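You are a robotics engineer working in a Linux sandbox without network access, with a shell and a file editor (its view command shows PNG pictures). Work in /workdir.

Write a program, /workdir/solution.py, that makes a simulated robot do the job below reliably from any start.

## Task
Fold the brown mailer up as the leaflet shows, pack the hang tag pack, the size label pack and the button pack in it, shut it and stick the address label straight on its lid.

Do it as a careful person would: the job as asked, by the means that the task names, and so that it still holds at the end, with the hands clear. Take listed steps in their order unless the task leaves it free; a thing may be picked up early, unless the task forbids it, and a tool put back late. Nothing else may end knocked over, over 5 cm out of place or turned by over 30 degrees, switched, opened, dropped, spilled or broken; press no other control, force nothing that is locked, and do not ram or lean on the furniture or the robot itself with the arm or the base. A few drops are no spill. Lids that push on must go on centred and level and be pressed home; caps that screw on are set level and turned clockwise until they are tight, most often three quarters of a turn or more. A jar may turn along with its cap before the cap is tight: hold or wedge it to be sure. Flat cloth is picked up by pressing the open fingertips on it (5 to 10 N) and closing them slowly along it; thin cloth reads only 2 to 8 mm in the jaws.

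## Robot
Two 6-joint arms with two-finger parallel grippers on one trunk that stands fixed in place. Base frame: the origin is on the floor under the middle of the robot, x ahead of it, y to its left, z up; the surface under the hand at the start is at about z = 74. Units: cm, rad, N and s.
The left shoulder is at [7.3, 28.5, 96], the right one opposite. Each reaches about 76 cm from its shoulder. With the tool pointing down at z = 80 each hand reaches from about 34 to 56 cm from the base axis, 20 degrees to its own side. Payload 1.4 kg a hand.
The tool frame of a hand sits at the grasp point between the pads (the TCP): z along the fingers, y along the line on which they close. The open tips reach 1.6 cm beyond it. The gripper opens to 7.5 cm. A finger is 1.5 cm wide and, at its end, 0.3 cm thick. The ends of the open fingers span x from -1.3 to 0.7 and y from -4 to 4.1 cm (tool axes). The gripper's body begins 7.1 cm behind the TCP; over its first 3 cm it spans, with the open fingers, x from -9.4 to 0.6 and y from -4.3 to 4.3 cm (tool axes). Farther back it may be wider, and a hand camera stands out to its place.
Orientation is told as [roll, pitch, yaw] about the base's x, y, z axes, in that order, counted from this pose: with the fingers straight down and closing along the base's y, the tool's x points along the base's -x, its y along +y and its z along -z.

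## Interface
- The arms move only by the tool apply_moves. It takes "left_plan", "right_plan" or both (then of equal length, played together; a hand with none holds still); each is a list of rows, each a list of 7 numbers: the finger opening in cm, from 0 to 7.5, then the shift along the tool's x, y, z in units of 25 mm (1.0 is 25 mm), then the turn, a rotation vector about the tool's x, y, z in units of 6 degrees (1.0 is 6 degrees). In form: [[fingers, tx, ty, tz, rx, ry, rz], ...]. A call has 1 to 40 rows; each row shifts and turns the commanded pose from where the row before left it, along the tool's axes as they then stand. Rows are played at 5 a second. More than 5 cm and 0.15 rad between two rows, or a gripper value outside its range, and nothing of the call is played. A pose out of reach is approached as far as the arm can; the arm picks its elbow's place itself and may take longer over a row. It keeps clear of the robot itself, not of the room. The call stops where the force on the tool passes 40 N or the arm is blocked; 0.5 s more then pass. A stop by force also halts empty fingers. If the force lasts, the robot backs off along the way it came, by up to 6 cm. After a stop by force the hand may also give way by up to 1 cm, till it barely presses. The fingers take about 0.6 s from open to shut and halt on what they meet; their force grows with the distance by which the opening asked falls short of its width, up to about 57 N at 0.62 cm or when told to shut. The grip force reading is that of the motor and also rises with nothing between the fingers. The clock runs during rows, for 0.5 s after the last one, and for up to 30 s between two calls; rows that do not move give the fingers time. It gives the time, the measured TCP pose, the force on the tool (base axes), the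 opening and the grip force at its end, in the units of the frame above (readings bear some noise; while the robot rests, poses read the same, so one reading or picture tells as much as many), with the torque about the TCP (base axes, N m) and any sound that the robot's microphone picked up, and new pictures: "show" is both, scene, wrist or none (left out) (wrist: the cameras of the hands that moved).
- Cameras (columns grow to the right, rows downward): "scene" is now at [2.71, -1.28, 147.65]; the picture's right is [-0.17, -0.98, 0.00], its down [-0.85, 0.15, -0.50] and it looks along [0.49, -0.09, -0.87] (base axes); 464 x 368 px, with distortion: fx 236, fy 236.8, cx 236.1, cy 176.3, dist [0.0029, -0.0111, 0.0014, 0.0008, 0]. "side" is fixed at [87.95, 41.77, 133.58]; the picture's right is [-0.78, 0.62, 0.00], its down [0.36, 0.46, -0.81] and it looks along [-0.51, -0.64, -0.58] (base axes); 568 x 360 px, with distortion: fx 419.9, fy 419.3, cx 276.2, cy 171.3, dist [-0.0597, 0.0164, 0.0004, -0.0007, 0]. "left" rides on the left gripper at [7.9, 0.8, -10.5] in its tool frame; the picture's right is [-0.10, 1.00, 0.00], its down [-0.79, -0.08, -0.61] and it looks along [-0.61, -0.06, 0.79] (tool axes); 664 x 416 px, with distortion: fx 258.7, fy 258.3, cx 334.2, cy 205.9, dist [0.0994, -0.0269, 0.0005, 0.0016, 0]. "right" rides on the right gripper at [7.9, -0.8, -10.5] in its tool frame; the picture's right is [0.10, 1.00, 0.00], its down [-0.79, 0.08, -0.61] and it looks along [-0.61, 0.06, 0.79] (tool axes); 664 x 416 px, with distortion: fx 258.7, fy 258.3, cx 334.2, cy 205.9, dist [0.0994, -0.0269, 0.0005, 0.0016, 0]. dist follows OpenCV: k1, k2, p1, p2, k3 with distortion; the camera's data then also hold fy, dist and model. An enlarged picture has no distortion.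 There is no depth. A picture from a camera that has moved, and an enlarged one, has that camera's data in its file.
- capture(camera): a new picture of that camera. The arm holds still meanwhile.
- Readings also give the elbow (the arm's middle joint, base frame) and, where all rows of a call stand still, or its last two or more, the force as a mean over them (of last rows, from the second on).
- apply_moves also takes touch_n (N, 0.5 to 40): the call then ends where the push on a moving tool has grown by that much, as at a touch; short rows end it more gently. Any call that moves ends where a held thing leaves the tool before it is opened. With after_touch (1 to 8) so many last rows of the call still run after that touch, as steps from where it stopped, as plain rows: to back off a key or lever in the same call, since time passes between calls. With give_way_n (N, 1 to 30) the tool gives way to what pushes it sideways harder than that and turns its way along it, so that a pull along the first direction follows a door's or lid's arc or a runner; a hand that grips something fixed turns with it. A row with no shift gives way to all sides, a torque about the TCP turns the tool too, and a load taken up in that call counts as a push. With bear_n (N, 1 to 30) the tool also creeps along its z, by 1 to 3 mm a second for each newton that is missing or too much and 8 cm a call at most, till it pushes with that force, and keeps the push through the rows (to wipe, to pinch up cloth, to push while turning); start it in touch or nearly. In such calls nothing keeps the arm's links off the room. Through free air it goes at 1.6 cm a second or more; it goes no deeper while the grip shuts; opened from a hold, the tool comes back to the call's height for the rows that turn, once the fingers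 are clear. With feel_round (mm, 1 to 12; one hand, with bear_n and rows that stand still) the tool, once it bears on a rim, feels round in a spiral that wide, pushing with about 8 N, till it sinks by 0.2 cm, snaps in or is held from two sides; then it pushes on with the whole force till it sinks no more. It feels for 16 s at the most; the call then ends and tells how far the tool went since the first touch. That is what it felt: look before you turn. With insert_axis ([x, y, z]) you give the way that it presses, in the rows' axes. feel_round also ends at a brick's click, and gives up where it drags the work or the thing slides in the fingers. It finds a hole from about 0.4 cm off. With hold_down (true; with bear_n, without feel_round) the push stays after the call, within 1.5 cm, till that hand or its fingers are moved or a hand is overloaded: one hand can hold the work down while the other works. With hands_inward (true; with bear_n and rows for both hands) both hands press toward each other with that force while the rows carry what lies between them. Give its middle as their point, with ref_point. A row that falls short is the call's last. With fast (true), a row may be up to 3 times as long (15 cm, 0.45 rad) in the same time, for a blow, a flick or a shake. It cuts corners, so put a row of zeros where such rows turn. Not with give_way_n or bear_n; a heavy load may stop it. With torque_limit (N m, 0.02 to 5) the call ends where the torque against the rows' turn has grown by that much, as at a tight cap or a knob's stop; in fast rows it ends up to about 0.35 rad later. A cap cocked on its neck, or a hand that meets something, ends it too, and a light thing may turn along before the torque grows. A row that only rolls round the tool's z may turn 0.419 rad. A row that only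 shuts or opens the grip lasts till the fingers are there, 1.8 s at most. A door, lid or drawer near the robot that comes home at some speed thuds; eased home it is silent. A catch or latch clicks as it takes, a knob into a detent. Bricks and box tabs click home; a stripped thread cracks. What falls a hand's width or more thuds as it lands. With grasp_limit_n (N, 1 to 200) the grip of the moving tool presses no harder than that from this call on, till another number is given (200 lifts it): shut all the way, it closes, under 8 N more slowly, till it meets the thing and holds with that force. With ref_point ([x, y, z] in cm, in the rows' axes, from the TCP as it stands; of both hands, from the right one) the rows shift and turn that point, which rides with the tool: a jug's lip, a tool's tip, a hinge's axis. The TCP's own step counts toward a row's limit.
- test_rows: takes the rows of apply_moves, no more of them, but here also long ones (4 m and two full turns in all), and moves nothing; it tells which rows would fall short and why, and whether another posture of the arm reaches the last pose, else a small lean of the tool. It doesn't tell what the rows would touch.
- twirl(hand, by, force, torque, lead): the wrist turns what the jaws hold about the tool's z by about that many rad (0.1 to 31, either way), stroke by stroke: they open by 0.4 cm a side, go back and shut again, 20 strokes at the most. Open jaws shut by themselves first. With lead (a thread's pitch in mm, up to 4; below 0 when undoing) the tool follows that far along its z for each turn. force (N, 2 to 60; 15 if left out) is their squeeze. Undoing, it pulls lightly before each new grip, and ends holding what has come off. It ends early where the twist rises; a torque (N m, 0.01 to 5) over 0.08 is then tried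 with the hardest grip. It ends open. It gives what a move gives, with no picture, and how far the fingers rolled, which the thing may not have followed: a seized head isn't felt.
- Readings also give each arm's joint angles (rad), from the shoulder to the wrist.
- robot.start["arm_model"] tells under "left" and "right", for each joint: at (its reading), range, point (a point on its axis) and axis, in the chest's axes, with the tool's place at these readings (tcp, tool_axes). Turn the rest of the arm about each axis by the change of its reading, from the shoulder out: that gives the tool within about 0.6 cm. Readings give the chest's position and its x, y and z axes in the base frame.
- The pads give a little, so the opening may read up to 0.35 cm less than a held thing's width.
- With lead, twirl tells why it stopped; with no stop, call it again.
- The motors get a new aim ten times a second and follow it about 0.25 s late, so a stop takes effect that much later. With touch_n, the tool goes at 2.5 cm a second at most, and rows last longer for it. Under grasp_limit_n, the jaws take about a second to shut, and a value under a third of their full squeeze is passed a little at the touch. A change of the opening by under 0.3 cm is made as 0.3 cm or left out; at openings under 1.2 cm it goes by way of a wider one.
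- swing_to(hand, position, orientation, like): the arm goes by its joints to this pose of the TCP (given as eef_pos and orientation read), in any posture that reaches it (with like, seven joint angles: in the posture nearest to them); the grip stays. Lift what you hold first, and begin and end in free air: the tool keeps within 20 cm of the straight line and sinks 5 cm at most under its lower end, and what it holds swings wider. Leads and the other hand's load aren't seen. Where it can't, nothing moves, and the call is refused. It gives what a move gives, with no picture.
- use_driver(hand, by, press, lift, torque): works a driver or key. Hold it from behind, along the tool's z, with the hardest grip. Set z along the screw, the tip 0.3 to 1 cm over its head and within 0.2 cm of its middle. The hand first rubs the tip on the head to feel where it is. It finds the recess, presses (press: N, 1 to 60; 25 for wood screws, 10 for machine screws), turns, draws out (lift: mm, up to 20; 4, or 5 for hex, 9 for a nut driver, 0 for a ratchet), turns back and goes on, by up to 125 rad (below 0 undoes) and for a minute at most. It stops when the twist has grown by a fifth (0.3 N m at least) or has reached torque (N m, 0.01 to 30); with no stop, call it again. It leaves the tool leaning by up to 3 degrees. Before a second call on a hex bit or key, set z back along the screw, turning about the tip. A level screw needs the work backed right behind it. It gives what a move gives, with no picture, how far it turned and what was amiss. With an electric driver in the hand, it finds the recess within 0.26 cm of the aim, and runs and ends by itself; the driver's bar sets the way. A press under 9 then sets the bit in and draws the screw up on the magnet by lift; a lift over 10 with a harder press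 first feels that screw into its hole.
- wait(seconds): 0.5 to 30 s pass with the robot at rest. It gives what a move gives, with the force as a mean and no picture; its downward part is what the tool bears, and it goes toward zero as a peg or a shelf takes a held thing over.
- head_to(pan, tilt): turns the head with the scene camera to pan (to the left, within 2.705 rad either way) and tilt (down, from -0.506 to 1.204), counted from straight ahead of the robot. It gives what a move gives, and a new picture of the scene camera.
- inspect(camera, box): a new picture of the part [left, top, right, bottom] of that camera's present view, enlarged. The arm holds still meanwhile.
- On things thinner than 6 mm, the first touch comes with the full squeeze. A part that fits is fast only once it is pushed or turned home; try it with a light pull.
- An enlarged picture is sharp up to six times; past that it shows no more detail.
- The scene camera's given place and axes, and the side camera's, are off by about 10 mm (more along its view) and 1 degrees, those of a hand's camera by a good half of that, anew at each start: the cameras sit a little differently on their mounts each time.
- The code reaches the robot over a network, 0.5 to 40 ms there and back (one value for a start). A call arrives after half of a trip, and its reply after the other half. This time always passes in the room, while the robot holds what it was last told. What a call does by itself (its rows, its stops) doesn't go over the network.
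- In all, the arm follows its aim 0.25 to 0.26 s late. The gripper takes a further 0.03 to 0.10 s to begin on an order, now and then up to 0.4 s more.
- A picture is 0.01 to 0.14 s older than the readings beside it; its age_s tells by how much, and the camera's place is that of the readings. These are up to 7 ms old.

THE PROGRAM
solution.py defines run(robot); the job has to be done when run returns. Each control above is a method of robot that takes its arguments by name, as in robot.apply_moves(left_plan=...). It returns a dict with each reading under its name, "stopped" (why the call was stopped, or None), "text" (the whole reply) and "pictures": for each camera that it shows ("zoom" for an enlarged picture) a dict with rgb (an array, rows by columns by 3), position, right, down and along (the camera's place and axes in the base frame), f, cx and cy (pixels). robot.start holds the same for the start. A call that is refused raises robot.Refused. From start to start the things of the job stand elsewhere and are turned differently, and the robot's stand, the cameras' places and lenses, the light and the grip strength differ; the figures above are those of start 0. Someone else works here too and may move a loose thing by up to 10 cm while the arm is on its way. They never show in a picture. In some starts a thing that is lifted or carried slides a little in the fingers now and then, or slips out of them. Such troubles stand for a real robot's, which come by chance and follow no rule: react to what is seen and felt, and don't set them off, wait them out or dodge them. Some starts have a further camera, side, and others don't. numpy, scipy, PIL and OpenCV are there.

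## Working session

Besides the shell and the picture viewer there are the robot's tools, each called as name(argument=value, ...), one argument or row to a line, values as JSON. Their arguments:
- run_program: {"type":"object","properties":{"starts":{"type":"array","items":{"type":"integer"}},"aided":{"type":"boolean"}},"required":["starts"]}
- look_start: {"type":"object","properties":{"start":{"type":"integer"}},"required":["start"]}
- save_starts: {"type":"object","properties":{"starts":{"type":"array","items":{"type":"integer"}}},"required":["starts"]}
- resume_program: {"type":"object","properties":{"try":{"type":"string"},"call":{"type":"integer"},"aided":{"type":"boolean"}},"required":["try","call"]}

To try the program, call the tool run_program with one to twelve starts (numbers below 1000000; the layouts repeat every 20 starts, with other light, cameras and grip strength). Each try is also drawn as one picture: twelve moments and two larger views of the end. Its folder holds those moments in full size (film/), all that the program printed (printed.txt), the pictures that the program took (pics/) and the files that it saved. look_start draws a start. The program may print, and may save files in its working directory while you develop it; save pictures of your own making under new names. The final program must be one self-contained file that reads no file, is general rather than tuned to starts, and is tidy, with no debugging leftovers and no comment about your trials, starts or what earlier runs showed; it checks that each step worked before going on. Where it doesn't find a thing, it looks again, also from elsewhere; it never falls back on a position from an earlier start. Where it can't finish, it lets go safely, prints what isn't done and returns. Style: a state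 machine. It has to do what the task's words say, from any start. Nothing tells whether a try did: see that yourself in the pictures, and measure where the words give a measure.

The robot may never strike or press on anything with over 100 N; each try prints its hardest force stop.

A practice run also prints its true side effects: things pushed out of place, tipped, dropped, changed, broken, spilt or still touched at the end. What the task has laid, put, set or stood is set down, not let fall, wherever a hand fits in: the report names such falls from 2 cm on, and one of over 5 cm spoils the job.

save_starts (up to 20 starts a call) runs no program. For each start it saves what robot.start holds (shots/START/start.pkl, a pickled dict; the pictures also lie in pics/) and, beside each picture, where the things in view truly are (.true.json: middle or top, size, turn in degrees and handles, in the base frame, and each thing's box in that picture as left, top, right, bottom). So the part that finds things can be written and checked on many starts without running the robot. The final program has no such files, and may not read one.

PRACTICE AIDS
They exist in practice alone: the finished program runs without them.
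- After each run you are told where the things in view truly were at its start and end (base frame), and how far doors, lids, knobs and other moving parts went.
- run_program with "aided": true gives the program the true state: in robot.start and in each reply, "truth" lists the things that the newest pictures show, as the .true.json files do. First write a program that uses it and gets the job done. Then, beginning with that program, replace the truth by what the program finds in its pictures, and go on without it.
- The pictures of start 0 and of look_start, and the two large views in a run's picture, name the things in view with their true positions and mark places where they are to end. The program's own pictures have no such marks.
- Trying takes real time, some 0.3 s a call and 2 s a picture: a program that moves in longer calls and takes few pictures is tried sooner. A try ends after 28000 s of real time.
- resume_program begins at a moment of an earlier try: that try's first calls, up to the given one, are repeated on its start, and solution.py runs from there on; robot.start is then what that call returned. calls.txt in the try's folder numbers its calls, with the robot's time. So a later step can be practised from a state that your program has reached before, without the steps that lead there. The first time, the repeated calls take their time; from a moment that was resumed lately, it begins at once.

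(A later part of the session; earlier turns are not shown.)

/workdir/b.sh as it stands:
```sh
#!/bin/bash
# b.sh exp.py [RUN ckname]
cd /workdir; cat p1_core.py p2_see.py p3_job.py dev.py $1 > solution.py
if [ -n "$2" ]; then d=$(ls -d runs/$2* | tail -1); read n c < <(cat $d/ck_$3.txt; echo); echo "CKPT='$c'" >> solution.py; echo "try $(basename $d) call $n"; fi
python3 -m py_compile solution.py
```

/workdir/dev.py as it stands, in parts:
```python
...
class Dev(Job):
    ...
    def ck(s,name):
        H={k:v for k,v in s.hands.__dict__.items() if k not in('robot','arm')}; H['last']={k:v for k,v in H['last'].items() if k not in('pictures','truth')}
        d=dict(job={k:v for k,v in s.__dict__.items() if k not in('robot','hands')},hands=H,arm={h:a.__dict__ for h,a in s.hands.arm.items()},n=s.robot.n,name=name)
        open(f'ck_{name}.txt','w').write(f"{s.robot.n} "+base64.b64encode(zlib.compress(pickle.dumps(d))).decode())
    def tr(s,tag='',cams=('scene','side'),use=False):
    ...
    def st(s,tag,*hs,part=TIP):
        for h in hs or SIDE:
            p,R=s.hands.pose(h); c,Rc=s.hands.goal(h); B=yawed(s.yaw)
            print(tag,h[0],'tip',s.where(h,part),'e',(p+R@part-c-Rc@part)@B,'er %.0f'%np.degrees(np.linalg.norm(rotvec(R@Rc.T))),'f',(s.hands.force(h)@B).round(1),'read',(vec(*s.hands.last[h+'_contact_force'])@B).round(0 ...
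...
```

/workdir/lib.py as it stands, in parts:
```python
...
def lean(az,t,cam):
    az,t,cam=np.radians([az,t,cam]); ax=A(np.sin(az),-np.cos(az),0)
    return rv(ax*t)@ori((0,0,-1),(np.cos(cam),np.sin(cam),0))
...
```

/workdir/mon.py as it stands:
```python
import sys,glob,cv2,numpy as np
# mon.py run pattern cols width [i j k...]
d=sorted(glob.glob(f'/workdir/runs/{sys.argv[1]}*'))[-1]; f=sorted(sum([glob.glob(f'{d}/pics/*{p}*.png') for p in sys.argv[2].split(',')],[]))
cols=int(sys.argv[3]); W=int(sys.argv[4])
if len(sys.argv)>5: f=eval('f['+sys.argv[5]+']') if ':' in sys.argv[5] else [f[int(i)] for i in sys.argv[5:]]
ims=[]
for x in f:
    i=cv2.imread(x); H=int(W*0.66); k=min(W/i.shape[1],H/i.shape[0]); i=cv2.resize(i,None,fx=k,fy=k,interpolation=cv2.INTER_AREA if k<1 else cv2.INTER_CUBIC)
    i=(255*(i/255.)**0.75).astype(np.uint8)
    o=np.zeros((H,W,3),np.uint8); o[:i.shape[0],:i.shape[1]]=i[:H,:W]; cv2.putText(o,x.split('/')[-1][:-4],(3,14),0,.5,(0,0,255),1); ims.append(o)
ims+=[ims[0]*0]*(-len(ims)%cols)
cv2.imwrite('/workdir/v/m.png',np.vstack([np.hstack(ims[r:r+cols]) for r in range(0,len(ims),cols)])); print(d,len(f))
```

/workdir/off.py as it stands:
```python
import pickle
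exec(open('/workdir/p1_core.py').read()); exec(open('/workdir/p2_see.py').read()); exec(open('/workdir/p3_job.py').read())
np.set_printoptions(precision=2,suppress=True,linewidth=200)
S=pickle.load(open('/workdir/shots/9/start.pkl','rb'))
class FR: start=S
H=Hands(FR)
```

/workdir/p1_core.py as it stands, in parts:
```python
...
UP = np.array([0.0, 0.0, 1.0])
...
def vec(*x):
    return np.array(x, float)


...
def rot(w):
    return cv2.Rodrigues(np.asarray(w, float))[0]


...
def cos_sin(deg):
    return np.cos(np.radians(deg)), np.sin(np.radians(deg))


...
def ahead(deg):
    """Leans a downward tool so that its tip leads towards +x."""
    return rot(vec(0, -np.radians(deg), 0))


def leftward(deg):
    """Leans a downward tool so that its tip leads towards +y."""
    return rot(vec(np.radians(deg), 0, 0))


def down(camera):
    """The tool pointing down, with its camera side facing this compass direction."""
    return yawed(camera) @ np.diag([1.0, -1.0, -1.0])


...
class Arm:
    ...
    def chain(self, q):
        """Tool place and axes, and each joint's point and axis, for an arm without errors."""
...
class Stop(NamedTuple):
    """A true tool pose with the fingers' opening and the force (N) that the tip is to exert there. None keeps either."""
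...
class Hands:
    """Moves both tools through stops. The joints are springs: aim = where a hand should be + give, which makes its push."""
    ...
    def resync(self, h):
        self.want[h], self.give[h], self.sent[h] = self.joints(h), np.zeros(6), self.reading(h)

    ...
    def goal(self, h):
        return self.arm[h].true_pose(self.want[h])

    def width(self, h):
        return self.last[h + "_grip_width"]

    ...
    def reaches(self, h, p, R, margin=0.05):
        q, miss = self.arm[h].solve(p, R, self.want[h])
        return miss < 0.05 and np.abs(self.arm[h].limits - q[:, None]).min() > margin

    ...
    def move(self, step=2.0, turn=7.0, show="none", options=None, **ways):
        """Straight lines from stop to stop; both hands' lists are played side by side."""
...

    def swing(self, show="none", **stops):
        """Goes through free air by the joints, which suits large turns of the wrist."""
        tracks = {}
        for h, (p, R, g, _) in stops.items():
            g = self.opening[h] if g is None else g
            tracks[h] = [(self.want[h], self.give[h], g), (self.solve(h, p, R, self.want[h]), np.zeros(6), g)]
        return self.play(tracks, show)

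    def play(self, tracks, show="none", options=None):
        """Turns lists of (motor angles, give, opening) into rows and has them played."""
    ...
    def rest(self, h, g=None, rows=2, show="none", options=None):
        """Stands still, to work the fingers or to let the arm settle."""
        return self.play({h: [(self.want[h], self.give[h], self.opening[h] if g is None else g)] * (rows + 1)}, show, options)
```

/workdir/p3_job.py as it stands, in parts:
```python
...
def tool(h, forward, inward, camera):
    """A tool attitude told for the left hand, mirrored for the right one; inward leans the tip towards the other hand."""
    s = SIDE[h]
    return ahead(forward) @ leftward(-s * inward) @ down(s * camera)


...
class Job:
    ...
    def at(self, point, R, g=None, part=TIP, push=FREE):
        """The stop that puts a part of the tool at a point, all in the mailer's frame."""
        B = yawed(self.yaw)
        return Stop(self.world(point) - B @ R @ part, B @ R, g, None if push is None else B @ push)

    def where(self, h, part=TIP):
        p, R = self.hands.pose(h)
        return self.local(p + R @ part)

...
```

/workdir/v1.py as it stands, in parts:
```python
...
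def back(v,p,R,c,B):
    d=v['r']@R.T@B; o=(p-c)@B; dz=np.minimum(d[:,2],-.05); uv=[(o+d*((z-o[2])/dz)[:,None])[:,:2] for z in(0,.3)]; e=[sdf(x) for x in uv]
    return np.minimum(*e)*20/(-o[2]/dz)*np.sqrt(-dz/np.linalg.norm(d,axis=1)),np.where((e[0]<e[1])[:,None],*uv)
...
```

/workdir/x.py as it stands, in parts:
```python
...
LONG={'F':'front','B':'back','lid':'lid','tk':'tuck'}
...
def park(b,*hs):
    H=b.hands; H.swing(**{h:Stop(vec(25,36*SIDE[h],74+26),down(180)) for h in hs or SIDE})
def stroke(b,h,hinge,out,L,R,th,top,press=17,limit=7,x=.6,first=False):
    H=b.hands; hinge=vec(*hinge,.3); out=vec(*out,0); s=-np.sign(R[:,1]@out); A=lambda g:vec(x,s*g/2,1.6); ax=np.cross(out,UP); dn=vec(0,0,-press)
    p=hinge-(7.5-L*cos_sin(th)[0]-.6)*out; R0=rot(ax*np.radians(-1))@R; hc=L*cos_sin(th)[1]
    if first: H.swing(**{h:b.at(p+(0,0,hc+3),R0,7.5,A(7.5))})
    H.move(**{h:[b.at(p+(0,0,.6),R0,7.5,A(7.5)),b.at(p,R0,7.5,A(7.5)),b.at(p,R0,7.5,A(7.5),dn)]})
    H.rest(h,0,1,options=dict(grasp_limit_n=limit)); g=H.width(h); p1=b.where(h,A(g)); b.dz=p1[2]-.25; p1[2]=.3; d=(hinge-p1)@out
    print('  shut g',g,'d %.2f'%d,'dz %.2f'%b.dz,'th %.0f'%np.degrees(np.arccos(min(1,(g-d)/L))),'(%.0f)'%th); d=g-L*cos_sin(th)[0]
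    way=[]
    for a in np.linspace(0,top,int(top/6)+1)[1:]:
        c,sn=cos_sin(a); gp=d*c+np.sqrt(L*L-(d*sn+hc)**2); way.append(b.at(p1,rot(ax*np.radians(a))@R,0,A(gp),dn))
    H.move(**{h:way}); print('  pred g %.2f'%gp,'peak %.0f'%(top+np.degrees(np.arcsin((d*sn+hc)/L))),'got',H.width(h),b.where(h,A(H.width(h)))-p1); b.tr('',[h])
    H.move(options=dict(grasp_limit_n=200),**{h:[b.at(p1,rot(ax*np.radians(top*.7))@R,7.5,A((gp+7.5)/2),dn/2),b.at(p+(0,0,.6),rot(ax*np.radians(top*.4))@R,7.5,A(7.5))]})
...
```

```bash
cd /workdir && ls runs/049_start9; tail -n +136 runs/049_start9/calls.txt | cut -c1-220 | head -90; cat runs/049_start9/printed.txt | cut -c1-200 | tail -50
```

```text
calls.txt
ck_F.txt
ck_ears.txt
ck_fpry.txt
film
film.png
pics
printed.txt
solution.py
136 181.1 s capture
137 181.1 s capture
138 181.2 s inspect
139 183.7 s apply_moves
140 186.1 s apply_moves
141 187.3 s apply_moves
142 188.8 s apply_moves
143 189.6 s apply_moves
144 190.9 s apply_moves
145 192.5 s apply_moves
146 193.7 s apply_moves
147 195.1 s apply_moves
148 197.0 s apply_moves
149 199.3 s apply_moves
150 199.4 s capture
151 199.4 s capture
152 202.2 s apply_moves
153 205.1 s apply_moves
154 206.3 s apply_moves
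155 207.4 s apply_moves
156 212.9 s apply_moves
157 215.2 s apply_moves
158 217.3 s apply_moves
159 219.1 s apply_moves
160 219.1 s capture
161 220.5 s apply_moves
162 221.6 s apply_moves
163 222.7 s apply_moves
164 225.5 s apply_moves
165 226.4 s apply_moves
166 228.6 s apply_moves
167 228.6 s capture
168 230.2 s apply_moves
169 231.3 s apply_moves
170 236.8 s apply_moves
171 239.7 s apply_moves
172 240.6 s apply_moves
173 243.1 s apply_moves
174 244.8 s apply_moves
175 244.8 s capture
176 244.9 s capture
177 246.2 s apply_moves
178 249.2 s apply_moves
179 250.3 s apply_moves
180 251.8 s apply_moves
181 252.6 s apply_moves
182 253.5 s apply_moves
183 255.1 s apply_moves
184 255.1 s capture
185 255.1 s capture
186 256.3 s apply_moves
187 256.3 s capture
188 256.4 s capture
189 257.7 s apply_moves
190 257.8 s capture
191 257.8 s capture
192 259.7 s apply_moves
193 262.1 s apply_moves
194 264.9 s apply_moves
195 264.9 s capture
196 264.9 s capture
197 264.9 s capture
198 265.0 s inspect
80 l tip [ 8.41 12.81  1.51] e [ 0.05  3.26 -2.22] er 7 f [-2.5 -5.   3.8] g 0.0
125 l tip [ 8.95 12.54  0.58] e [ 0.71  6.43 -2.76] er 14 f [  0.2 -12.4  -2.7] g 0.0
165 l tip [ 8.97 12.48  0.21] e [ 0.72  8.05 -0.92] er 16 f [ 14.5 -22.9 -25.7] g 0.0
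>> done ([36.1, -5.3, 74.2], -2.0, 0) lbe=26 rbe=90
shut r tip [-5.44 -3.49  0.38] e [-0.11 -0.49  0.09] er 2 f [ -0.4   0.7 -22.8] g 6.62
turned r tip [-5.35 -3.53  0.42] e [ 0.15 -0.05  0.09] er 2 f [ -0.7   0.6 -21.9] g 6.46
>>  ([36.0, -5.3, 74.1], -2.0, 0) F=6 rbe=90
   STOP 163 stopped in row 1 (right hand): the force on the tool passed its limit at 40 N (the readings are from after the stop); the commanded pose is now the measured one
shut r tip [-5.25 -3.65  0.83] e [-0.  0.  0.] er 0 f [0. 0. 0.] g 6.53
turned r tip [-5.39 -3.32  0.41] e [ 0.07  0.33 -0.02] er 1 f [ -0.   -0.2 -22.1] g 5.98
>>  ([36.2, -5.3, 74.2], -2.0, 0) F=13 rbe=90
shut r tip [-5.39 -2.99  0.33] e [0.17 0.01 0.04] er 1 f [ -0.4   0.2 -21.9] g 6.18
turned r tip [-5.43 -2.95  0.46] e [0.12 0.04 0.04] er 1 f [ -0.2   0.3 -22.4] g 5.79
>> pried ([36.3, -5.3, 74.2], -2.0, 0) F=23 rbe=90
80 r tip [-6.98 -3.1   5.38] e [-0.1   0.91  0.3 ] er 11 f [ 21.5   1.2 -13.6] g 0.0
>>  ([36.3, -5.3, 74.1], -2.0, 0) F=23 lbe=26
125 r tip [-4.06 -3.36  3.24] e [-1.36  0.64 -1.37] er 13 f [ 19.3   0.7 -10.7] g 0.0
>>  ([36.3, -5.3, 74.1], -2.0, 0) F=23 lbe=26
168 r tip [-4.05 -3.72  0.47] e [-3.49  0.28 -1.09] er 16 f [ 23.7  -0.7 -24.6] g 0.0
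>>  ([36.3, -5.3, 74.1], -2.0, 0) F=23 lbe=26
>>  ([36.3, -5.3, 74.1], -2.0, 0) rbe=90
```

```bash
cd /workdir && cat > x1.py <<'EOF'
def anchor(b,h):
    H=b.hands; p,R=H.sent[h]; q=H.want[h]+H.give[h]
    H.last=b.robot.swing_to(hand=h,position=p.tolist(),orientation=Rotation.from_matrix(R@down(180).T).as_euler('xyz').tolist(),like=np.insert(q,2,0).tolist())
def run(robot):
    b=Dev(robot); H=b.hands; h='left'; print(H.last['time_s'])
    b.st('0',h); anchor(b,h); print(H.last['text'][:300]); b.st('anch',h)
    H.swing(**{h:b.at(vec(0,10,10),down(180),7.5)}); b.st('sw',h); print(H.last['time_s'])
    anchor(b,h); b.st('anch',h); print(H.last['time_s'])
    H.swing(**{h:b.at(vec(-3,12,3),tool(h,30,30,180),7.5)}); b.st('sw',h)
    anchor(b,h); b.st('anch',h); print(H.last['time_s'])
    H.rest(h); b.st('rest',h)
    H.swing(**{h:b.at(vec(0,10,10),down(180),7.5)}); b.st('sw',h)
EOF
cat xl.py x1.py > x.py; ./b.sh x.py 049 F
```

```text
try 049_start9 call 198
```

resume_program(
  try="049_start9",
  call=198,
  aided=true,
)

```text
start 9: the program ran to its end; ended at 275 s after 7 calls; force stops 0; side effects: none; picture: runs/053_start9/film.png
truly, at the start (base frame, cm): brown mailer middle [39.2, 0.7, 74.1], turned -84.0 degrees; hang tag pack middle [48.7, -31.8, 74.8], turned 155.0 degrees; brown mailer inside top [39.6, 0.7, 74.3], turned -84.0 degrees; size label pack middle [55.3, -17.5, 74.8], turned -117.0 degrees; button pack middle [30.2, -20.9, 74.8], turned -93.0 degrees; address label middle [50.1, 25.4, 81.5], turned -56.0 degrees; brown mailer left front ear middle [29.4, 10.7, 74.1], turned to -0.0 degrees (shut 90.0, open 0.0); brown mailer left outer wall middle [37.9, 12.6, 74.1], turned to -0.0 degrees (shut 90.0,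 open 0.0); brown mailer left wall top middle [37.5, 16.1, 74.1], turned to 0.0 degrees (shut 90.0, open 0.0); brown mailer right inner wall middle [41.2, -18.1, 74.1], turned to 0.0 degrees (shut 90.0, open 0.0); brown mailer front wall middle [30.4, -0.2, 74.1], turned to 0.0 degrees (shut 90.0, open 0.0); brown mailer left inner wall middle [37.1, 19.5, 74.1], turned to 0.0 degrees (shut 90.0, open 0.0); brown mailer right front ear middle [31.7, -11.2, 74.1], turned to -0.0 degrees (shut 90.0, open 0.0); brown mailer right wall top middle [40.8, -14.7, 74.1], turned to 0.0 degrees (shut 90.0, open 0.0); brown mailer right outer wall middle [40.4, -11.2, 74.1], turned to -0.0 degrees (shut 90.0, open 0.0); brown mailer left back ear middle [46.6, 12.5, 74.1], turned to 0.0 degrees (shut 90.0, open 0.0)
truly, at the end (base frame, cm): brown mailer middle [36.3, -5.3, 74.2], turned -92.0 degrees; hang tag pack middle [48.7, -31.8, 74.8], turned 155.0 degrees; brown mailer inside top [36.7, -5.3, 74.3], turned -92.0 degrees; size label pack middle [55.4, -23.7, 74.8], turned -111.0 degrees; button pack middle [27.8, -23.8, 74.8], turned -90.0 degrees; address label middle [50.1, 25.4, 81.5], turned -56.0 degrees; brown mailer left outer wall middle [36.6, 6.7, 74.2], turned to -0.0 degrees (shut 90.0, open 0.0); brown mailer left wall top middle [36.7, 10.2, 74.2], turned to 0.1 degrees (shut 90.0, open 0.0); brown mailer left front ear middle [28.1, 6.0, 75.3], turned to 0.0 degrees (shut 90.0, open 0.0); brown mailer left back ear middle [45.2, 5.3, 75.3], turned to 26.0 degrees (shut 90.0, open 0.0); brown mailer left inner wall middle [36.8, 13.7, 74.2], turned to 0.0 degrees (shut 90.0, open 0.0); brown mailer front wall middle [27.7, -5.0, 75.4], turned to 22.8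 degrees (shut 90.0, open 0.0); brown mailer back wall middle [45.1, -5.5, 74.2], turned to -0.0 degrees (shut 90.0, open 0.0); brown mailer left lid wing middle [54.0, 4.3, 74.2], turned to 0.3 degrees (shut 90.0, open 0.0); brown mailer right back ear middle [44.7, -14.0, 76.7], turned to 89.8 degrees (shut 90.0, open 0.0); brown mailer lid middle [53.7, -5.7, 74.2], turned to 0.0 degrees (shut 90.0, open 0.0)
truly, parts that move: brown mailer left front ear turns from 90 (shut) to 0 (open) degrees: -0 at the start, -0 to -0 on the way, 0 at the end; brown mailer left outer wall turns from 90 (shut) to 0 (open) degrees: -0 at the start, -0 to 0.1 on the way, -0 at the end; brown mailer left wall top turns from 90 (shut) to 0 (open) degrees: 0 at the start, 0 to 0.1 on the way, 0.1 at the end; brown mailer right inner wall turns from 90 (shut) to 0 (open) degrees: 0 at the start, 0 to 0 on the way, 0 at the end; brown mailer front wall turns from 90 (shut) to 0 (open) degrees: 0 at the start, 0 to 22.8 on the way, 22.8 at the end; brown mailer left inner wall turns from 90 (shut) to 0 (open) degrees: 0 at the start, -0.1 to 0 on the way, 0 at the end; brown mailer right front ear turns from 90 (shut) to 0 (open) degrees: -0 at the start, -0 to 0.5 on the way, 0.5 at the end; brown mailer right wall top turns from 90 (shut) to 0 (open) degrees: 0 at the start, 0 to 0.2 on the way, 0.2 at the end
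264.9
0 l tip [-10.2   38.26  23.4 ] e [ 2.89 -1.28 -1.  ] er 6 f [-4.7  2.   9. ] read [-0. -0. -0.] g 0.0
time_s: 265.8
left_eef_pos: [24.47, 35.24, 100.36]
left_orientation: [0.011, -0.114, -0.012]
left_contact_force: [0.9, 0.8, 0.4]
left_wrist_torque: [0.04, -0.04, 0.01]
left_grip_width: 0.0
left_grasp_force: 0.1
left_joint angles: [-0.236, -0.241, 0.0, 1.929, 1.342, 1.553, -0.246]
left_elbow: [1.81, 
anch l tip [-12.96  39.53  24.42] e [ 0.13 -0.01  0.02] er 0 f [-0.  -0.1 -0.2] read [1. 1. 0.] g 0.0
sw l tip [-0.17 10.04 10.08] e [-0.17  0.04  0.08] er 0 f [-0.1  0.2 -0.2] read [-4.  3. -1.] g 7.49
268.7
anch l tip [-0.04  9.98 10.12] e [-0.04 -0.02  0.12] er 0 f [-0.1  0.  -0.4] read [-1.  1.  0.] g 7.49
269.5
sw l tip [-3.07 11.92  2.88] e [-0.07 -0.08 -0.12] er 0 f [-1.4  1.8  2.4] read [ 2. -2. -1.] g 7.49
anch l tip [-3.04 12.03  2.87] e [-0.04  0.03 -0.13] er 0 f [-0.8  1.1  1.4] read [-1. -0. -1.] g 7.49
272.0
rest l tip [-3.05 12.02  2.88] e [-0.05  0.02 -0.12] er 0 f [-0.8  1.1  1.4] read [ 0. -0.  0.] g 7.49
sw l tip [-0.   10.05 10.  ] e [-0.    0.05 -0.  ] er 0 f [ 0.2 -0.  -0.2] read [-3.  2. -0.] g 7.49
```

```bash
cd /workdir
python3 - <<'EOF'
s=open('p1_core.py').read()
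s=s.replace('''        return self.play(tracks, show)

    def play(''','''        self.play(tracks)
        for h in stops:
            self.anchor(h)
        return self.last

    def anchor(self, h):
        """Tells the robot a free hand's aim in absolute terms, since it shifts the aim of a hand that was held back."""
        p, R = self.arm[h].chain(self.want[h])[:2]
        try:
            self.last = self.robot.swing_to(hand=h, position=p.tolist(), like=np.insert(self.want[h], 2, 0).tolist(),
                                            orientation=Rotation.from_matrix(R @ down(180).T).as_euler("xyz").tolist())
        except self.robot.Refused:
            print("   no anchor", h)
            return
        self.sent[h] = p, R
        if self.last["stopped"]:
            self.resync(h)

    def play(''').replace('def swing(self, show="none", **stops)','def swing(self, **stops)')
open('p1_core.py','w').write(s)
s=open('xl.py').read()
s=s[:s.index('def stroke(')]+'''
def stroke(b,h,hinge,out,L,R,th,top,press=17,limit=7,x=.6,first=False,goal=168,dbg=False):
    H=b.hands; hinge=vec(*hinge,.3); out=vec(*out,0); s=-np.sign(R[:,1]@out); A=lambda g:vec(x,s*g/2,1.6); ax=np.cross(out,UP); dn=vec(0,0,-press)
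    d=min(7.5-L*cos_sin(th)[0]-.6,L+.3); p=hinge-d*out; lean=lambda a:rot(ax*np.radians(a))@R; R0=lean(-1); hc=L*cos_sin(th)[1]
    def least(a): return max(d*cos_sin(180-goal)[1]/cos_sin(180-goal+a)[1]+.3,1.2)
    if first: H.swing(**{h:b.at(p+(0,0,hc+3),R0,7.5,A(7.5))})
    H.move(**{h:[b.at(p+(0,0,.6),R0,7.5,A(7.5)),b.at(p,R0,7.5,A(7.5)),b.at(p,R0,7.5,A(7.5),dn)]})
    g=7.5; a0=0
    if th<60:
        H.rest(h,d+1,1,options=dict(grasp_limit_n=limit)); g=H.width(h); p1=b.where(h,A(g)); b.dz=p1[2]-.25; p1[2]=.3; d1=(hinge-p1)@out
        print('  shut g',g,'d %.2f'%d1,'dz %.2f'%b.dz,'th %.0f'%np.degrees(np.arccos(min(1,(g-d1)/L))),'(%.0f)'%th)
        for a in np.linspace(0,top,4)[1:]:
            H.move(**{h:[b.at(p1,lean(k),least(k),A(g),dn) for k in((a0+a)/2,a)]}); g=H.width(h); a0=a
            print('  a %.0f'%a,'g',g,b.where(h,A(g))-p1)
    else:
        p1=p; H.move(options=dict(grasp_limit_n=limit),**{h:[b.at(p1,lean(top),7.5,A(7.5),dn)]+[b.at(p1,lean(top),k,A(k),dn) for k in np.linspace(7.5,least(top),7)[1:]]})
    g=H.width(h); H.move(**{h:[b.at(p1,lean(top),least(top),A(g),dn)]*2}); g=H.width(h)
    print('  end g',g,'least %.2f'%least(top),b.where(h,A(g))-p1); b.tr('',[h,'side'] if dbg else [h])
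    H.move(options=dict(grasp_limit_n=200),**{h:[b.at(p1,lean(top*(1-.15*k)),g+(7.5-g)*k/4,A(g+(7.5-g)*k/4),dn*(1-k/8)) for k in(1,2,3,4)]+[b.at(p+(0,0,.6),lean(0),7.5,A(7.5))]})
def fold(b,h,panel,hinge,out,L,R,tops,limit,goal=168,dbg=False):
    first=True; name=LONG[panel]; H=b.hands
    for i in range(8):
        th=b.folds[name]
        if th>83: break
        stroke(b,h,hinge,out,L,R,th,tops[0] if th<4 else tops[1],limit=limit,first=first,goal=goal,dbg=dbg); first=False; b.tr('rest',[h,'scene','side'],True)
    p,R=H.goal(h); H.move(**{h:Stop(p+(0,0,8),R)})
'''
open('xl.py','w').write(s)
EOF
cat > x1.py <<'EOF'
def run(robot):
    b=Dev(robot); H=b.hands; b.tr('',use=True); b.folds['left back ear']=21
    park(b,'right')
    fold(b,'left','lbe',(8.3,8.5),(0,1),5.15,ahead(25)@down(180),(19,36),7,dbg=True); park(b,'left'); b.ck('ears')
    fold(b,'right','F',(-5.67,-3),(-1,0),6.18,down(270),(22,32),12,dbg=True); park(b,'right'); b.tr('',use=True); b.ck('F')
EOF
cat xl.py x1.py > x.py; ./b.sh x.py 048 ears
```

```text
try 048_start9 call 138
```

resume_program(
  try="048_start9",
  call=138,
  aided=true,
)

```text
start 9: the program crashed; ended at 228 s after 43 calls; force stops 0; side effects: parcel back is still touched; picture: runs/054_start9/film.png
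truly, at the start (base frame, cm): brown mailer middle [39.2, 0.7, 74.1], turned -84.0 degrees; hang tag pack middle [48.7, -31.8, 74.8], turned 155.0 degrees; brown mailer inside top [39.6, 0.7, 74.3], turned -84.0 degrees; size label pack middle [55.3, -17.5, 74.8], turned -117.0 degrees; button pack middle [30.2, -20.9, 74.8], turned -93.0 degrees; address label middle [50.1, 25.4, 81.5], turned -56.0 degrees; brown mailer left front ear middle [29.4, 10.7, 74.1], turned to -0.0 degrees (shut 90.0, open 0.0); brown mailer left outer wall middle [37.9, 12.6, 74.1], turned to -0.0 degrees (shut 90.0, open 0.0); brown mailer left wall top middle [37.5, 16.1, 74.1], turned to 0.0 degrees (shut 90.0, open 0.0); brown mailer right inner wall middle [41.2, -18.1, 74.1], turned to 0.0 degrees (shut 90.0, open 0.0); brown mailer front wall middle [30.4, -0.2, 74.1], turned to 0.0 degrees (shut 90.0, open 0.0); brown mailer left inner wall middle [37.1, 19.5, 74.1], turned to 0.0 degrees (shut 90.0, open 0.0); brown mailer right front ear middle [31.7, -11.2, 74.1], turned to -0.0 degrees (shut 90.0, open 0.0); brown mailer right wall top middle [40.8, -14.7, 74.1], turned to 0.0 degrees (shut 90.0, open 0.0); brown mailer right outer wall middle [40.4, -11.2, 74.1], turned to -0.0 degrees (shut 90.0, open 0.0); brown mailer left back ear middle [46.6, 12.5, 74.1], turned to 0.0 degrees (shut 90.0, open 0.0)
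truly, at the end (base frame, cm): brown mailer middle [35.6, -6.3, 74.2], turned -90.0 degrees; hang tag pack middle [48.7, -31.8, 74.8], turned 155.0 degrees; brown mailer inside top [36.0, -6.3, 74.3], turned -90.0 degrees; size label pack middle [55.5, -24.3, 74.8], turned -111.0 degrees; button pack middle [27.6, -24.9, 74.8], turned -99.0 degrees; address label middle [50.1, 25.4, 81.5], turned -56.0 degrees; brown mailer left back ear middle [44.4, 3.1, 76.5], turned to 68.4 degrees (shut 90.0, open 0.0); brown mailer back wall middle [44.5, -6.4, 74.1], turned to 0.0 degrees (shut 90.0, open 0.0); brown mailer left outer wall middle [35.7, 5.7, 74.2], turned to 0.1 degrees (shut 90.0, open 0.0); brown mailer left lid wing middle [53.2, 3.6, 74.2], turned to 0.3 degrees (shut 90.0, open 0.0); brown mailer left wall top middle [35.7, 9.2, 74.2], turned to 0.2 degrees (shut 90.0, open 0.0); brown mailer lid middle [53.1, -6.4, 74.2], turned to 0.1 degrees (shut 90.0, open 0.0); brown mailer left inner wall middle [35.7, 12.6, 74.2], turned to -0.0 degrees (shut 90.0, open 0.0); brown mailer right back ear middle [44.3, -14.9, 76.7], turned to 89.6 degrees (shut 90.0, open 0.0); brown mailer left front ear middle [27.0, 4.7, 74.2], turned to 0.0 degrees (shut 90.0, open 0.0); brown mailer front wall middle [26.9, -6.3, 74.2], turned to 0.0 degrees (shut 90.0, open 0.0)
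truly, parts that move: brown mailer left front ear turns from 90 (shut) to 0 (open) degrees: -0 at the start, -0 to -0 on the way, 0 at the end; brown mailer left outer wall turns from 90 (shut) to 0 (open) degrees: -0 at the start, -0 to 0.1 on the way, 0.1 at the end; brown mailer left wall top turns from 90 (shut) to 0 (open) degrees: 0 at the start, 0 to 0.2 on the way, 0.2 at the end; brown mailer right inner wall turns from 90 (shut) to 0 (open) degrees: 0 at the start, 0 to 0.1 on the way, 0.1 at the end; brown mailer front wall turns from 90 (shut) to 0 (open) degrees: 0 at the start, 0 to 0.1 on the way, 0 at the end; brown mailer left inner wall turns from 90 (shut) to 0 (open) degrees: 0 at the start, 0 to 0 on the way, -0 at the end; brown mailer right front ear turns from 90 (shut) to 0 (open) degrees: -0 at the start, -0 to 0.5 on the way, 0.5 at the end; brown mailer right wall top turns from 90 (shut) to 0 (open) degrees: 0 at the start, 0 to 0.3 on the way, 0.3 at the end
>>  ([35.8, -5.2, 74.2], 0.0, 0) 
  shut g 6.46 d 1.74 dz -0.43 th 23 (21)
  a 12 g 5.7 [-0.11  0.31 -0.43]
  a 24 g 4.58 [-0.05  0.92 -0.27]
  a 36 g 4.58 [ 0.14  0.72 -0.36]
  end g 4.58 least 1.20 [ 0.14  0.71 -0.35]
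>>  ([35.7, -5.5, 74.2], 0.0, 0) lbe=62 rbe=90
>> rest ([35.8, -5.9, 74.2], 0.0, 0) lbe=27 rbe=90
  shut g 6.53 d 2.01 dz -0.43 th 29 (27)
  a 12 g 5.79 [-0.07  0.19 -0.45]
  a 24 g 4.32 [-0.08  1.03 -0.35]
  a 36 g 4.22 [ 0.15  0.79 -0.36]
  end g 4.22 least 1.20 [ 0.14  0.81 -0.37]
>>  ([35.6, -6.3, 74.2], 0.0, 0) lbe=71 rbe=90
>> rest ([35.7, -6.6, 74.2], 0.0, 0) lbe=33 rbe=90
  shut g 3.58 d 1.40 dz -0.43 th 65 (33)
  a 12 g 2.27 [-0.09 -0.15 -0.49]
  a 24 g 1.18 [ 0.06 -0.09 -0.43]
  a 36 g 1.09 [ 0.87 -1.05  0.06]
  end g 1.09 least 1.20 [ 0.47 -0.45 -0.48]
>>  ([35.6, -6.2, 74.2], 0.0, 0) lbe=128 rbe=90
>> rest ([35.6, -6.3, 74.2], 0.0, 0) lbe=68 rbe=90
Traceback (most recent call last):
  File "solution.py", line 815, in run
    fold(b,'left','lbe',(8.3,8.5),(0,1),5.15,ahead(25)@down(180),(19,36),7,dbg=True); park(b,'left'); b.ck('ears')
    ~~~~^^^^^^^^^^^^^^^^^^^^^^^^^^^^^^^^^^^^^^^^^^^^^^^^^^^^^^^^^^^^^^^^^^^^^^^^^^^^
  File "solution.py", line 810, in fold
    stroke(b,h,hinge,out,L,R,th,tops[0] if th<4 else tops[1],limit=limit,first=first,goal=goal,dbg=dbg); first=False; b.tr('rest',[h,'scene','side'],True)
    ~~~~~~^^^^^^^^^^^^^^^^^^^^^^^^^^^^^^^^^^^^^^^^^^^^^^^^^^^^^^^^^^^^^^^^^^^^^^^^^^^^^^^^^^^^^^^^^^^^^
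  File "solution.py", line 801, in stroke
    p1=p; H.move(options=dict(grasp_limit_n=limit),**{h:[b.at(p1,lean(top),7.5,A(7.5),dn)]+[b.at(p1,lean(top),k,A(k),dn) for k in np.linspace(7.5,least(top),7)[1:]]})
          ~~~~~~^^^^^^^^^^^^^^^^^^^^^^^^^^^^^^^^^^^^^^^^^^^^^^^^^^^^^^^^^^^^^^^^^^^^^^^^^^^^^^^^^^^^^^^^^^^^^^^^^^^^^^^^^^^^^^^^^^^^^^^^^^^^^^^^^^^^^^^^^^^^^^^^^^^^^^
  File "solution.py", line 242, in move
    tracks[h].append((self.solve(h, p0 + k * shift, R0 @ rot(k * swing), tracks[h][-1][0]), give + k * more, g))
                      ~~~~~~~~~~^^^^^^^^^^^^^^^^^^^^^^^^^^^^^^^^^^^^^^^^^^^^^^^^^^^^^^^^^^
  File "solution.py", line 224, in solve
    raise Trouble(f"the {h} hand does not reach {np.round(p, 1)}")
<run_path>.Trouble: the left hand does not reach [44.7 -1.5 76.2]
```

```bash
cd /workdir && python3 mon.py 054 left,side 4 420 -12: 
```

```text
/workdir/runs/054_start9 12
```

View /workdir/v/m.png

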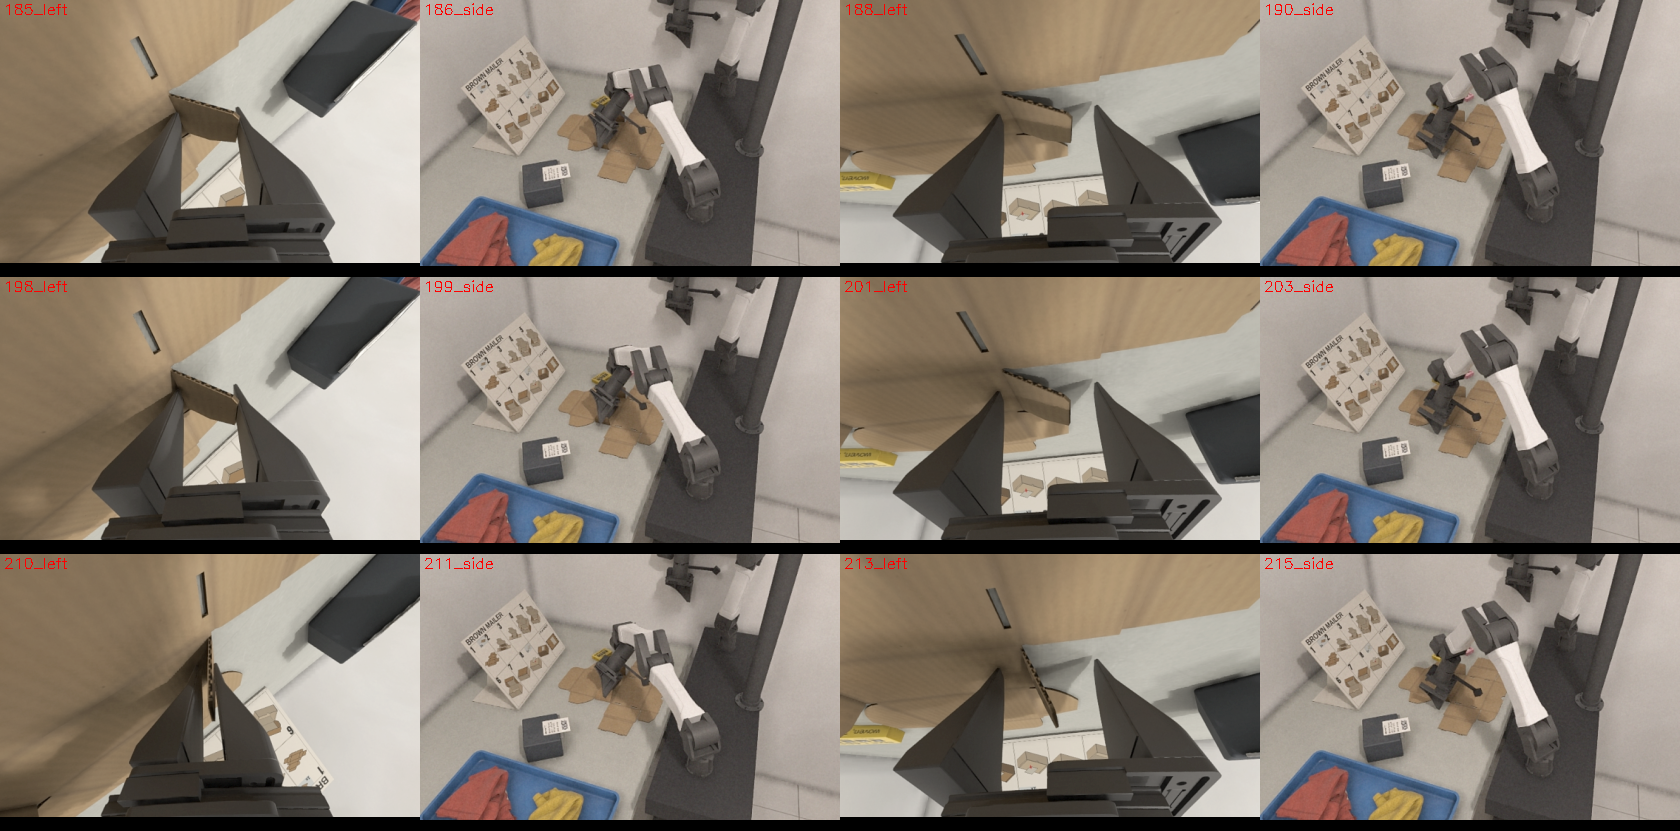

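```bash
cd /workdir && python3 - <<'EOF'
s=open('xl.py').read()
i=s.index("    H.move(options=dict(grasp_limit_n=200),**{h:[b.at(p1,lean(top*(1-.15*k))"); j=s.index('def fold(')
s=s[:i]+'''    p1=b.where(h,A(g)); p1[2]=.3
    H.move(options=dict(grasp_limit_n=200),**{h:[b.at(p1,lean(top*(1-.2*k)),g+(7.5-g)*k/4,A(g+(7.5-g)*k/4),dn) for k in(1,2,3,4)]+[b.at(p1,lean(0),7.5,A(7.5),dn)]})
    p1=b.where(h,A(7.5)); H.move(**{h:[b.at(p1,lean(0),7.5,A(7.5),dn),b.at(p1,lean(0),7.5,A(7.5)),b.at(p1+(0,0,1),lean(0),7.5,A(7.5))]})
'''+s[j:]
s=s.replace("tops[0] if th<4 else tops[1]","tops[0] if th<4 else tops[1] if th<60 else tops[2]")
open('xl.py','w').write(s)
EOF
cat > x1.py <<'EOF'
def run(robot):
    b=Dev(robot); H=b.hands; b.tr('',use=True); b.folds['left back ear']=21
    park(b,'left')
    fold(b,'right','lbe',(8.3,8.5),(0,1),5.15,ahead(15)@down(180),(19,40,30),5); b.ck('ears')
    fold(b,'right','F',(-5.67,-3),(-1,0),6.18,down(270),(22,32,24),9); park(b,'right'); b.tr('',use=True); b.ck('F')
EOF
cat xl.py x1.py > x.py; ./b.sh x.py 048 ears
```

```text
try 048_start9 call 138
```

resume_program(
  try="048_start9",
  call=138,
  aided=true,
)

```text
start 9: the program ran to its end; ended at 370 s after 152 calls; force stops 0; side effects: none; picture: runs/055_start9/film.png
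truly, at the start (base frame, cm): brown mailer middle [39.2, 0.7, 74.1], turned -84.0 degrees; hang tag pack middle [48.7, -31.8, 74.8], turned 155.0 degrees; brown mailer inside top [39.6, 0.7, 74.3], turned -84.0 degrees; size label pack middle [55.3, -17.5, 74.8], turned -117.0 degrees; button pack middle [30.2, -20.9, 74.8], turned -93.0 degrees; address label middle [50.1, 25.4, 81.5], turned -56.0 degrees; brown mailer left front ear middle [29.4, 10.7, 74.1], turned to -0.0 degrees (shut 90.0, open 0.0); brown mailer left outer wall middle [37.9, 12.6, 74.1], turned to -0.0 degrees (shut 90.0, open 0.0); brown mailer left wall top middle [37.5, 16.1, 74.1], turned to 0.0 degrees (shut 90.0, open 0.0); brown mailer right inner wall middle [41.2, -18.1, 74.1], turned to 0.0 degrees (shut 90.0, open 0.0); brown mailer front wall middle [30.4, -0.2, 74.1], turned to 0.0 degrees (shut 90.0, open 0.0); brown mailer left inner wall middle [37.1, 19.5, 74.1], turned to 0.0 degrees (shut 90.0, open 0.0); brown mailer right front ear middle [31.7, -11.2, 74.1], turned to -0.0 degrees (shut 90.0, open 0.0); brown mailer right wall top middle [40.8, -14.7, 74.1], turned to 0.0 degrees (shut 90.0, open 0.0); brown mailer right outer wall middle [40.4, -11.2, 74.1], turned to -0.0 degrees (shut 90.0, open 0.0); brown mailer left back ear middle [46.6, 12.5, 74.1], turned to 0.0 degrees (shut 90.0, open 0.0)
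truly, at the end (base frame, cm): brown mailer middle [36.1, -4.5, 74.2], turned -90.0 degrees; hang tag pack middle [48.7, -31.8, 74.8], turned 155.0 degrees; brown mailer inside top [36.5, -4.5, 74.3], turned -90.0 degrees; size label pack middle [55.5, -23.6, 74.8], turned -112.0 degrees; button pack middle [27.7, -24.1, 74.8], turned -92.0 degrees; address label middle [50.1, 25.4, 81.5], turned -56.0 degrees; yellow t-shirt middle [36.0, 52.3, 76.6], its own corners (two of the hem, then the upper outer ends) [[41.6, 56.8, 76.0], [41.3, 53.6, 74.5], [35.7, 55.1, 74.5], [41.4, 41.9, 74.5]], the middle of its top edge [32.6, 50.7, 74.8], 23% lying open; brown mailer right inner wall middle [36.1, -23.5, 74.2], turned to 0.0 degrees (shut 90.0, open 0.0); brown mailer right front ear middle [28.9, -15.5, 76.7], turned to 0.4 degrees (shut 90.0, open 0.0); brown mailer right wall top middle [36.1, -20.0, 74.2], turned to 0.2 degrees (shut 90.0, open 0.0); brown mailer left inner wall middle [36.2, 14.4, 74.2], turned to -0.1 degrees (shut 90.0, open 0.0); brown mailer right outer wall middle [36.1, -16.5, 74.2], turned to 0.4 degrees (shut 90.0, open 0.0); brown mailer left front ear middle [28.9, 6.5, 76.7], turned to 0.0 degrees (shut 90.0, open 0.0); brown mailer left wall top middle [36.2, 10.9, 74.2], turned to -0.1 degrees (shut 90.0, open 0.0); label feeder middle [53.6, 27.8, 77.7], turned -56.0 degrees; shirt tray middle [47.0, 51.5, 76.0], turned -90.0 degrees
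truly, parts that move: brown mailer left front ear turns from 90 (shut) to 0 (open) degrees: -0 at the start, -0 to -0 on the way, 0 at the end; brown mailer left outer wall turns from 90 (shut) to 0 (open) degrees: -0 at the start, -0 to 0.4 on the way, 0.4 at the end; brown mailer left wall top turns from 90 (shut) to 0 (open) degrees: 0 at the start, -0.1 to 0.2 on the way, -0.1 at the end; brown mailer right inner wall turns from 90 (shut) to 0 (open) degrees: 0 at the start, 0 to 0.1 on the way, 0 at the end; brown mailer front wall turns from 90 (shut) to 0 (open) degrees: 0 at the start, 0 to 113.1 on the way, 58.1 at the end; brown mailer left inner wall turns from 90 (shut) to 0 (open) degrees: 0 at the start, -0.1 to 0 on the way, -0.1 at the end; brown mailer right front ear turns from 90 (shut) to 0 (open) degrees: -0 at the start, -0 to 0.5 on the way, 0.4 at the end; brown mailer right wall top turns from 90 (shut) to 0 (open) degrees: 0 at the start, 0 to 0.3 on the way, 0.2 at the end
 rest ([35.9, -5.3, 74.1], 0.0, 0) lbe=81 rbe=90
  end g 2.02 least 1.99 [-0.32  0.25 -0.02]
>>  ([35.9, -5.1, 74.2], 0.0, 0) lbe=163 rbe=90
>> rest ([35.9, -5.1, 74.2], 0.0, 0) lbe=86 rbe=90
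  shut g 6.72 d 0.55 dz 0.12 th 4 (0)
  a 7 g 6.69 [ 0.01 -0.01  0.07]
  a 15 g 6.66 [0.03 0.   0.12]
  a 22 g 4.86 [-0.33  0.09  0.14]
  end g 3.33 least 1.20 [-0.43  0.11  0.12]
>>  ([35.7, -5.0, 74.2], 0.0, 0) F=5 lbe=86 rbe=90
>> rest ([35.7, -5.0, 74.2], 0.0, 0) F=5 rbe=90
  shut g 6.85 d 0.65 dz 0.10 th 0 (5)
  a 11 g 6.3 [-0.39  0.01  0.09]
  a 21 g 4.29 [-0.51  0.1   0.12]
  a 32 g 2.11 [-0.64  0.13  0.17]
  end g 1.34 least 1.20 [-0.66  0.14  0.13]
>>  ([35.4, -4.9, 74.2], 0.0, 0) F=7 lbe=86 rbe=90
>> rest ([35.4, -4.9, 74.2], 0.0, 0) F=7 rbe=90
  shut g 6.75 d 0.64 dz 0.12 th 8 (7)
  a 11 g 6.18 [-0.36  0.04  0.11]
  a 21 g 6.14 [-0.3   0.04  0.13]
  a 32 g 5.92 [-0.34  0.02  0.18]
  end g 5.92 least 1.20 [-0.33  0.01  0.18]
>>  ([35.6, -4.9, 74.1], 0.0, 0) F=40 lbe=86 rbe=90
>> rest ([35.6, -4.9, 74.2], 0.0, 0) F=14 rbe=90
  shut g 6.66 d 0.64 dz 0.12 th 13 (14)
  a 11 g 6.08 [-0.37  0.04  0.1 ]
  a 21 g 5.82 [-0.44  0.02  0.17]
  a 32 g 5.79 [-0.36 -0.03  0.21]
  end g 5.79 least 1.20 [-0.34 -0.03  0.22]
>>  ([35.7, -4.8, 74.1], 0.0, 0) F=48 lbe=86 rbe=90
>> rest ([35.7, -4.8, 74.2], 0.0, 0) F=17 rbe=90
  shut g 6.46 d 0.67 dz 0.13 th 20 (17)
  a 11 g 6.4 [0.01 0.02 0.1 ]
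  a 21 g 5.7 [-0.27  0.07  0.16]
  a 32 g 5.66 [-0.24  0.01  0.17]
  end g 5.66 least 1.20 [-0.22  0.02  0.19]
>>  ([36.0, -4.7, 74.1], 0.0, 0) F=52 lbe=85 rbe=90
>> rest ([36.0, -4.7, 74.2], 0.0, 0) F=19 rbe=90
  shut g 6.56 d 0.76 dz 0.11 th 20 (19)
  a 11 g 5.7 [-0.56  0.07  0.12]
  a 21 g 5.57 [-0.54  0.02  0.2 ]
  a 32 g 5.54 [-0.46 -0.03  0.2 ]
  end g 5.54 least 1.20 [-0.45 -0.01  0.2 ]
>>  ([36.1, -4.7, 74.1], 0.0, 0) F=56 lbe=85 rbe=90
>> rest ([36.1, -4.7, 74.2], 0.0, 0) F=22 rbe=90
  shut g 6.62 d 0.94 dz 0.11 th 23 (22)
  a 11 g 6.3 [-0.08 -0.01  0.08]
  a 21 g 5.41 [-0.61  0.05  0.17]
  a 32 g 5.31 [-0.53 -0.    0.22]
  end g 5.31 least 1.20 [-0.52  0.    0.22]
>>  ([36.3, -4.6, 74.1], 0.0, 0) F=60 lbe=85 rbe=90
>> rest ([36.3, -4.6, 74.2], 0.0, 0) F=28 rbe=90
  shut g 2.4 d 0.46 dz 0.10 th 72 (28)
  a 11 g 1.22 [ 0.04 -0.01  0.1 ]
  a 21 g 1.15 [ 0.16 -0.07  0.11]
  a 32 g 1.15 [ 0.23 -0.07  0.17]
  end g 1.15 least 1.20 [ 0.23 -0.07  0.17]
>>  ([36.1, -4.5, 74.1], 0.0, 0) F=113 lbe=85 rbe=90
>> rest ([36.1, -4.5, 74.2], 0.0, 0) F=58 rbe=90
>>  ([36.1, -4.5, 74.2], 0.0, 0)
```

```bash
cd /workdir && head -32 runs/055_start9/printed.txt | cut -c1-100; cat > t.py <<'EOF'
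from off import *
for xc in (34,36,39,42):
  for sg in (0,15,30,40):
    best=0
    for a in range(20,70,2):
        R=rot(np.cross(vec(-1,0,0),UP)*np.radians(a))@leftward(sg)@down(270); p=vec(xc-5,-8,74.3)-R@vec(.6,-np.sign(R[:,1]@vec(-1,0,0))*3,1.6)
        if H.reaches('right',p,R): best=a
    print(xc,sg,best,end=' | ')
  print()
EOF
python3 t.py
```

```text
>>  ([35.8, -5.2, 74.2], 0.0, 0) 
  shut g 7.26 d 2.21 dz -0.16 th 11 (21)
  a 13 g 6.53 [-0.03  0.24 -0.15]
  a 27 g 6.14 [-0.02  0.27 -0.09]
  a 40 g 5.47 [-0.01  0.53 -0.03]
  end g 5.22 least 1.20 [0.02 0.72 0.01]
>>  ([35.8, -5.5, 74.2], 0.0, 0) lbe=64 rbe=90
>> rest ([35.8, -5.5, 74.2], 0.0, 0) lbe=33 rbe=90
  shut g 6.98 d 2.53 dz -0.14 th 30 (33)
  a 13 g 6.27 [ 0.02  0.04 -0.13]
  a 27 g 5.41 [ 0.    0.23 -0.08]
  a 40 g 3.04 [0.01 0.45 0.  ]
  end g 1.15 least 1.20 [ 0.02  0.64 -0.02]
>>  ([35.8, -5.4, 74.2], 0.0, 0) lbe=135 rbe=90
>> rest ([35.8, -5.4, 74.1], 0.0, 0) lbe=67 rbe=90
  end g 1.82 least 1.82 [-0.23  0.39  0.02]
>>  ([35.9, -5.3, 74.2], 0.0, 0) lbe=162 rbe=90
>> rest ([35.9, -5.3, 74.1], 0.0, 0) lbe=81 rbe=90
  end g 2.02 least 1.99 [-0.32  0.25 -0.02]
>>  ([35.9, -5.1, 74.2], 0.0, 0) lbe=163 rbe=90
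>> rest ([35.9, -5.1, 74.2], 0.0, 0) lbe=86 rbe=90
  shut g 6.72 d 0.55 dz 0.12 th 4 (0)
  a 7 g 6.69 [ 0.01 -0.01  0.07]
  a 15 g 6.66 [0.03 0.   0.12]
  a 22 g 4.86 [-0.33  0.09  0.14]
  end g 3.33 least 1.20 [-0.43  0.11  0.12]
>>  ([35.7, -5.0, 74.2], 0.0, 0) F=5 lbe=86 rbe=90
>> rest ([35.7, -5.0, 74.2], 0.0, 0) F=5 rbe=90
  shut g 6.85 d 0.65 dz 0.10 th 0 (5)
  a 11 g 6.3 [-0.39  0.01  0.09]
  a 21 g 4.29 [-0.51  0.1   0.12]
  a 32 g 2.11 [-0.64  0.13  0.17]
34 0 44 | 34 15 52 | 34 30 58 | 34 40 62 | 
36 0 42 | 36 15 48 | 36 30 54 | 36 40 60 | 
39 0 36 | 39 15 44 | 39 30 50 | 39 40 54 | 
42 0 32 | 42 15 38 | 42 30 46 | 42 40 50 | 
```

```bash
cd /workdir && python3 - <<'EOF'
s=open('xl.py').read()
i=s.index("        for a in np.linspace(0,top,4)[1:]:"); j=s.index("    else:\n        p1=p;")
s=s[:i]+'''        d1=g-L*cos_sin(th)[0]; slid=g<d+L*cos_sin(th+20)[0]-.3 and th>15
        def gp(a): c,sn=cos_sin(a); return least(a) if slid else d1*c+np.sqrt(max(1,L*L-(d1*sn+hc)**2))
        H.move(turn=8.2,**{h:[b.at(p1,lean(a),least(a),A(gp(a)),dn-.35*limit*out) for a in np.linspace(0,top,int(top/8)+2)[1:]]}); print('  pred g %.2f'%gp(top),H.width(h),b.where(h,A(H.width(h)))-p1)
'''+s[j:]
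s=s.replace("    g=H.width(h); H.move(**{h:[b.at(p1,lean(top),least(top),A(g),dn)]*2}); g=H.width(h)","    g=H.width(h); H.move(**{h:[b.at(p1,lean(top),least(top),A(g),dn-.35*limit*out)]*2}); g=H.width(h)")
s=s.replace("limit=limit,first=first","limit=limit[0] if th<25 else limit[1],first=first")
open('xl.py','w').write(s)
EOF
cat > x1.py <<'EOF'
def run(robot):
    b=Dev(robot); H=b.hands
    fold(b,'right','F',(-5.67,-4),(-1,0),6.18,leftward(20)@down(270),(44,46,30),(6,11)); park(b,'right'); b.tr('',use=True); b.ck('F')
EOF
cat xl.py x1.py > x.py; ./b.sh x.py 055 ears
```

```text
try 055_start9 call 187
```

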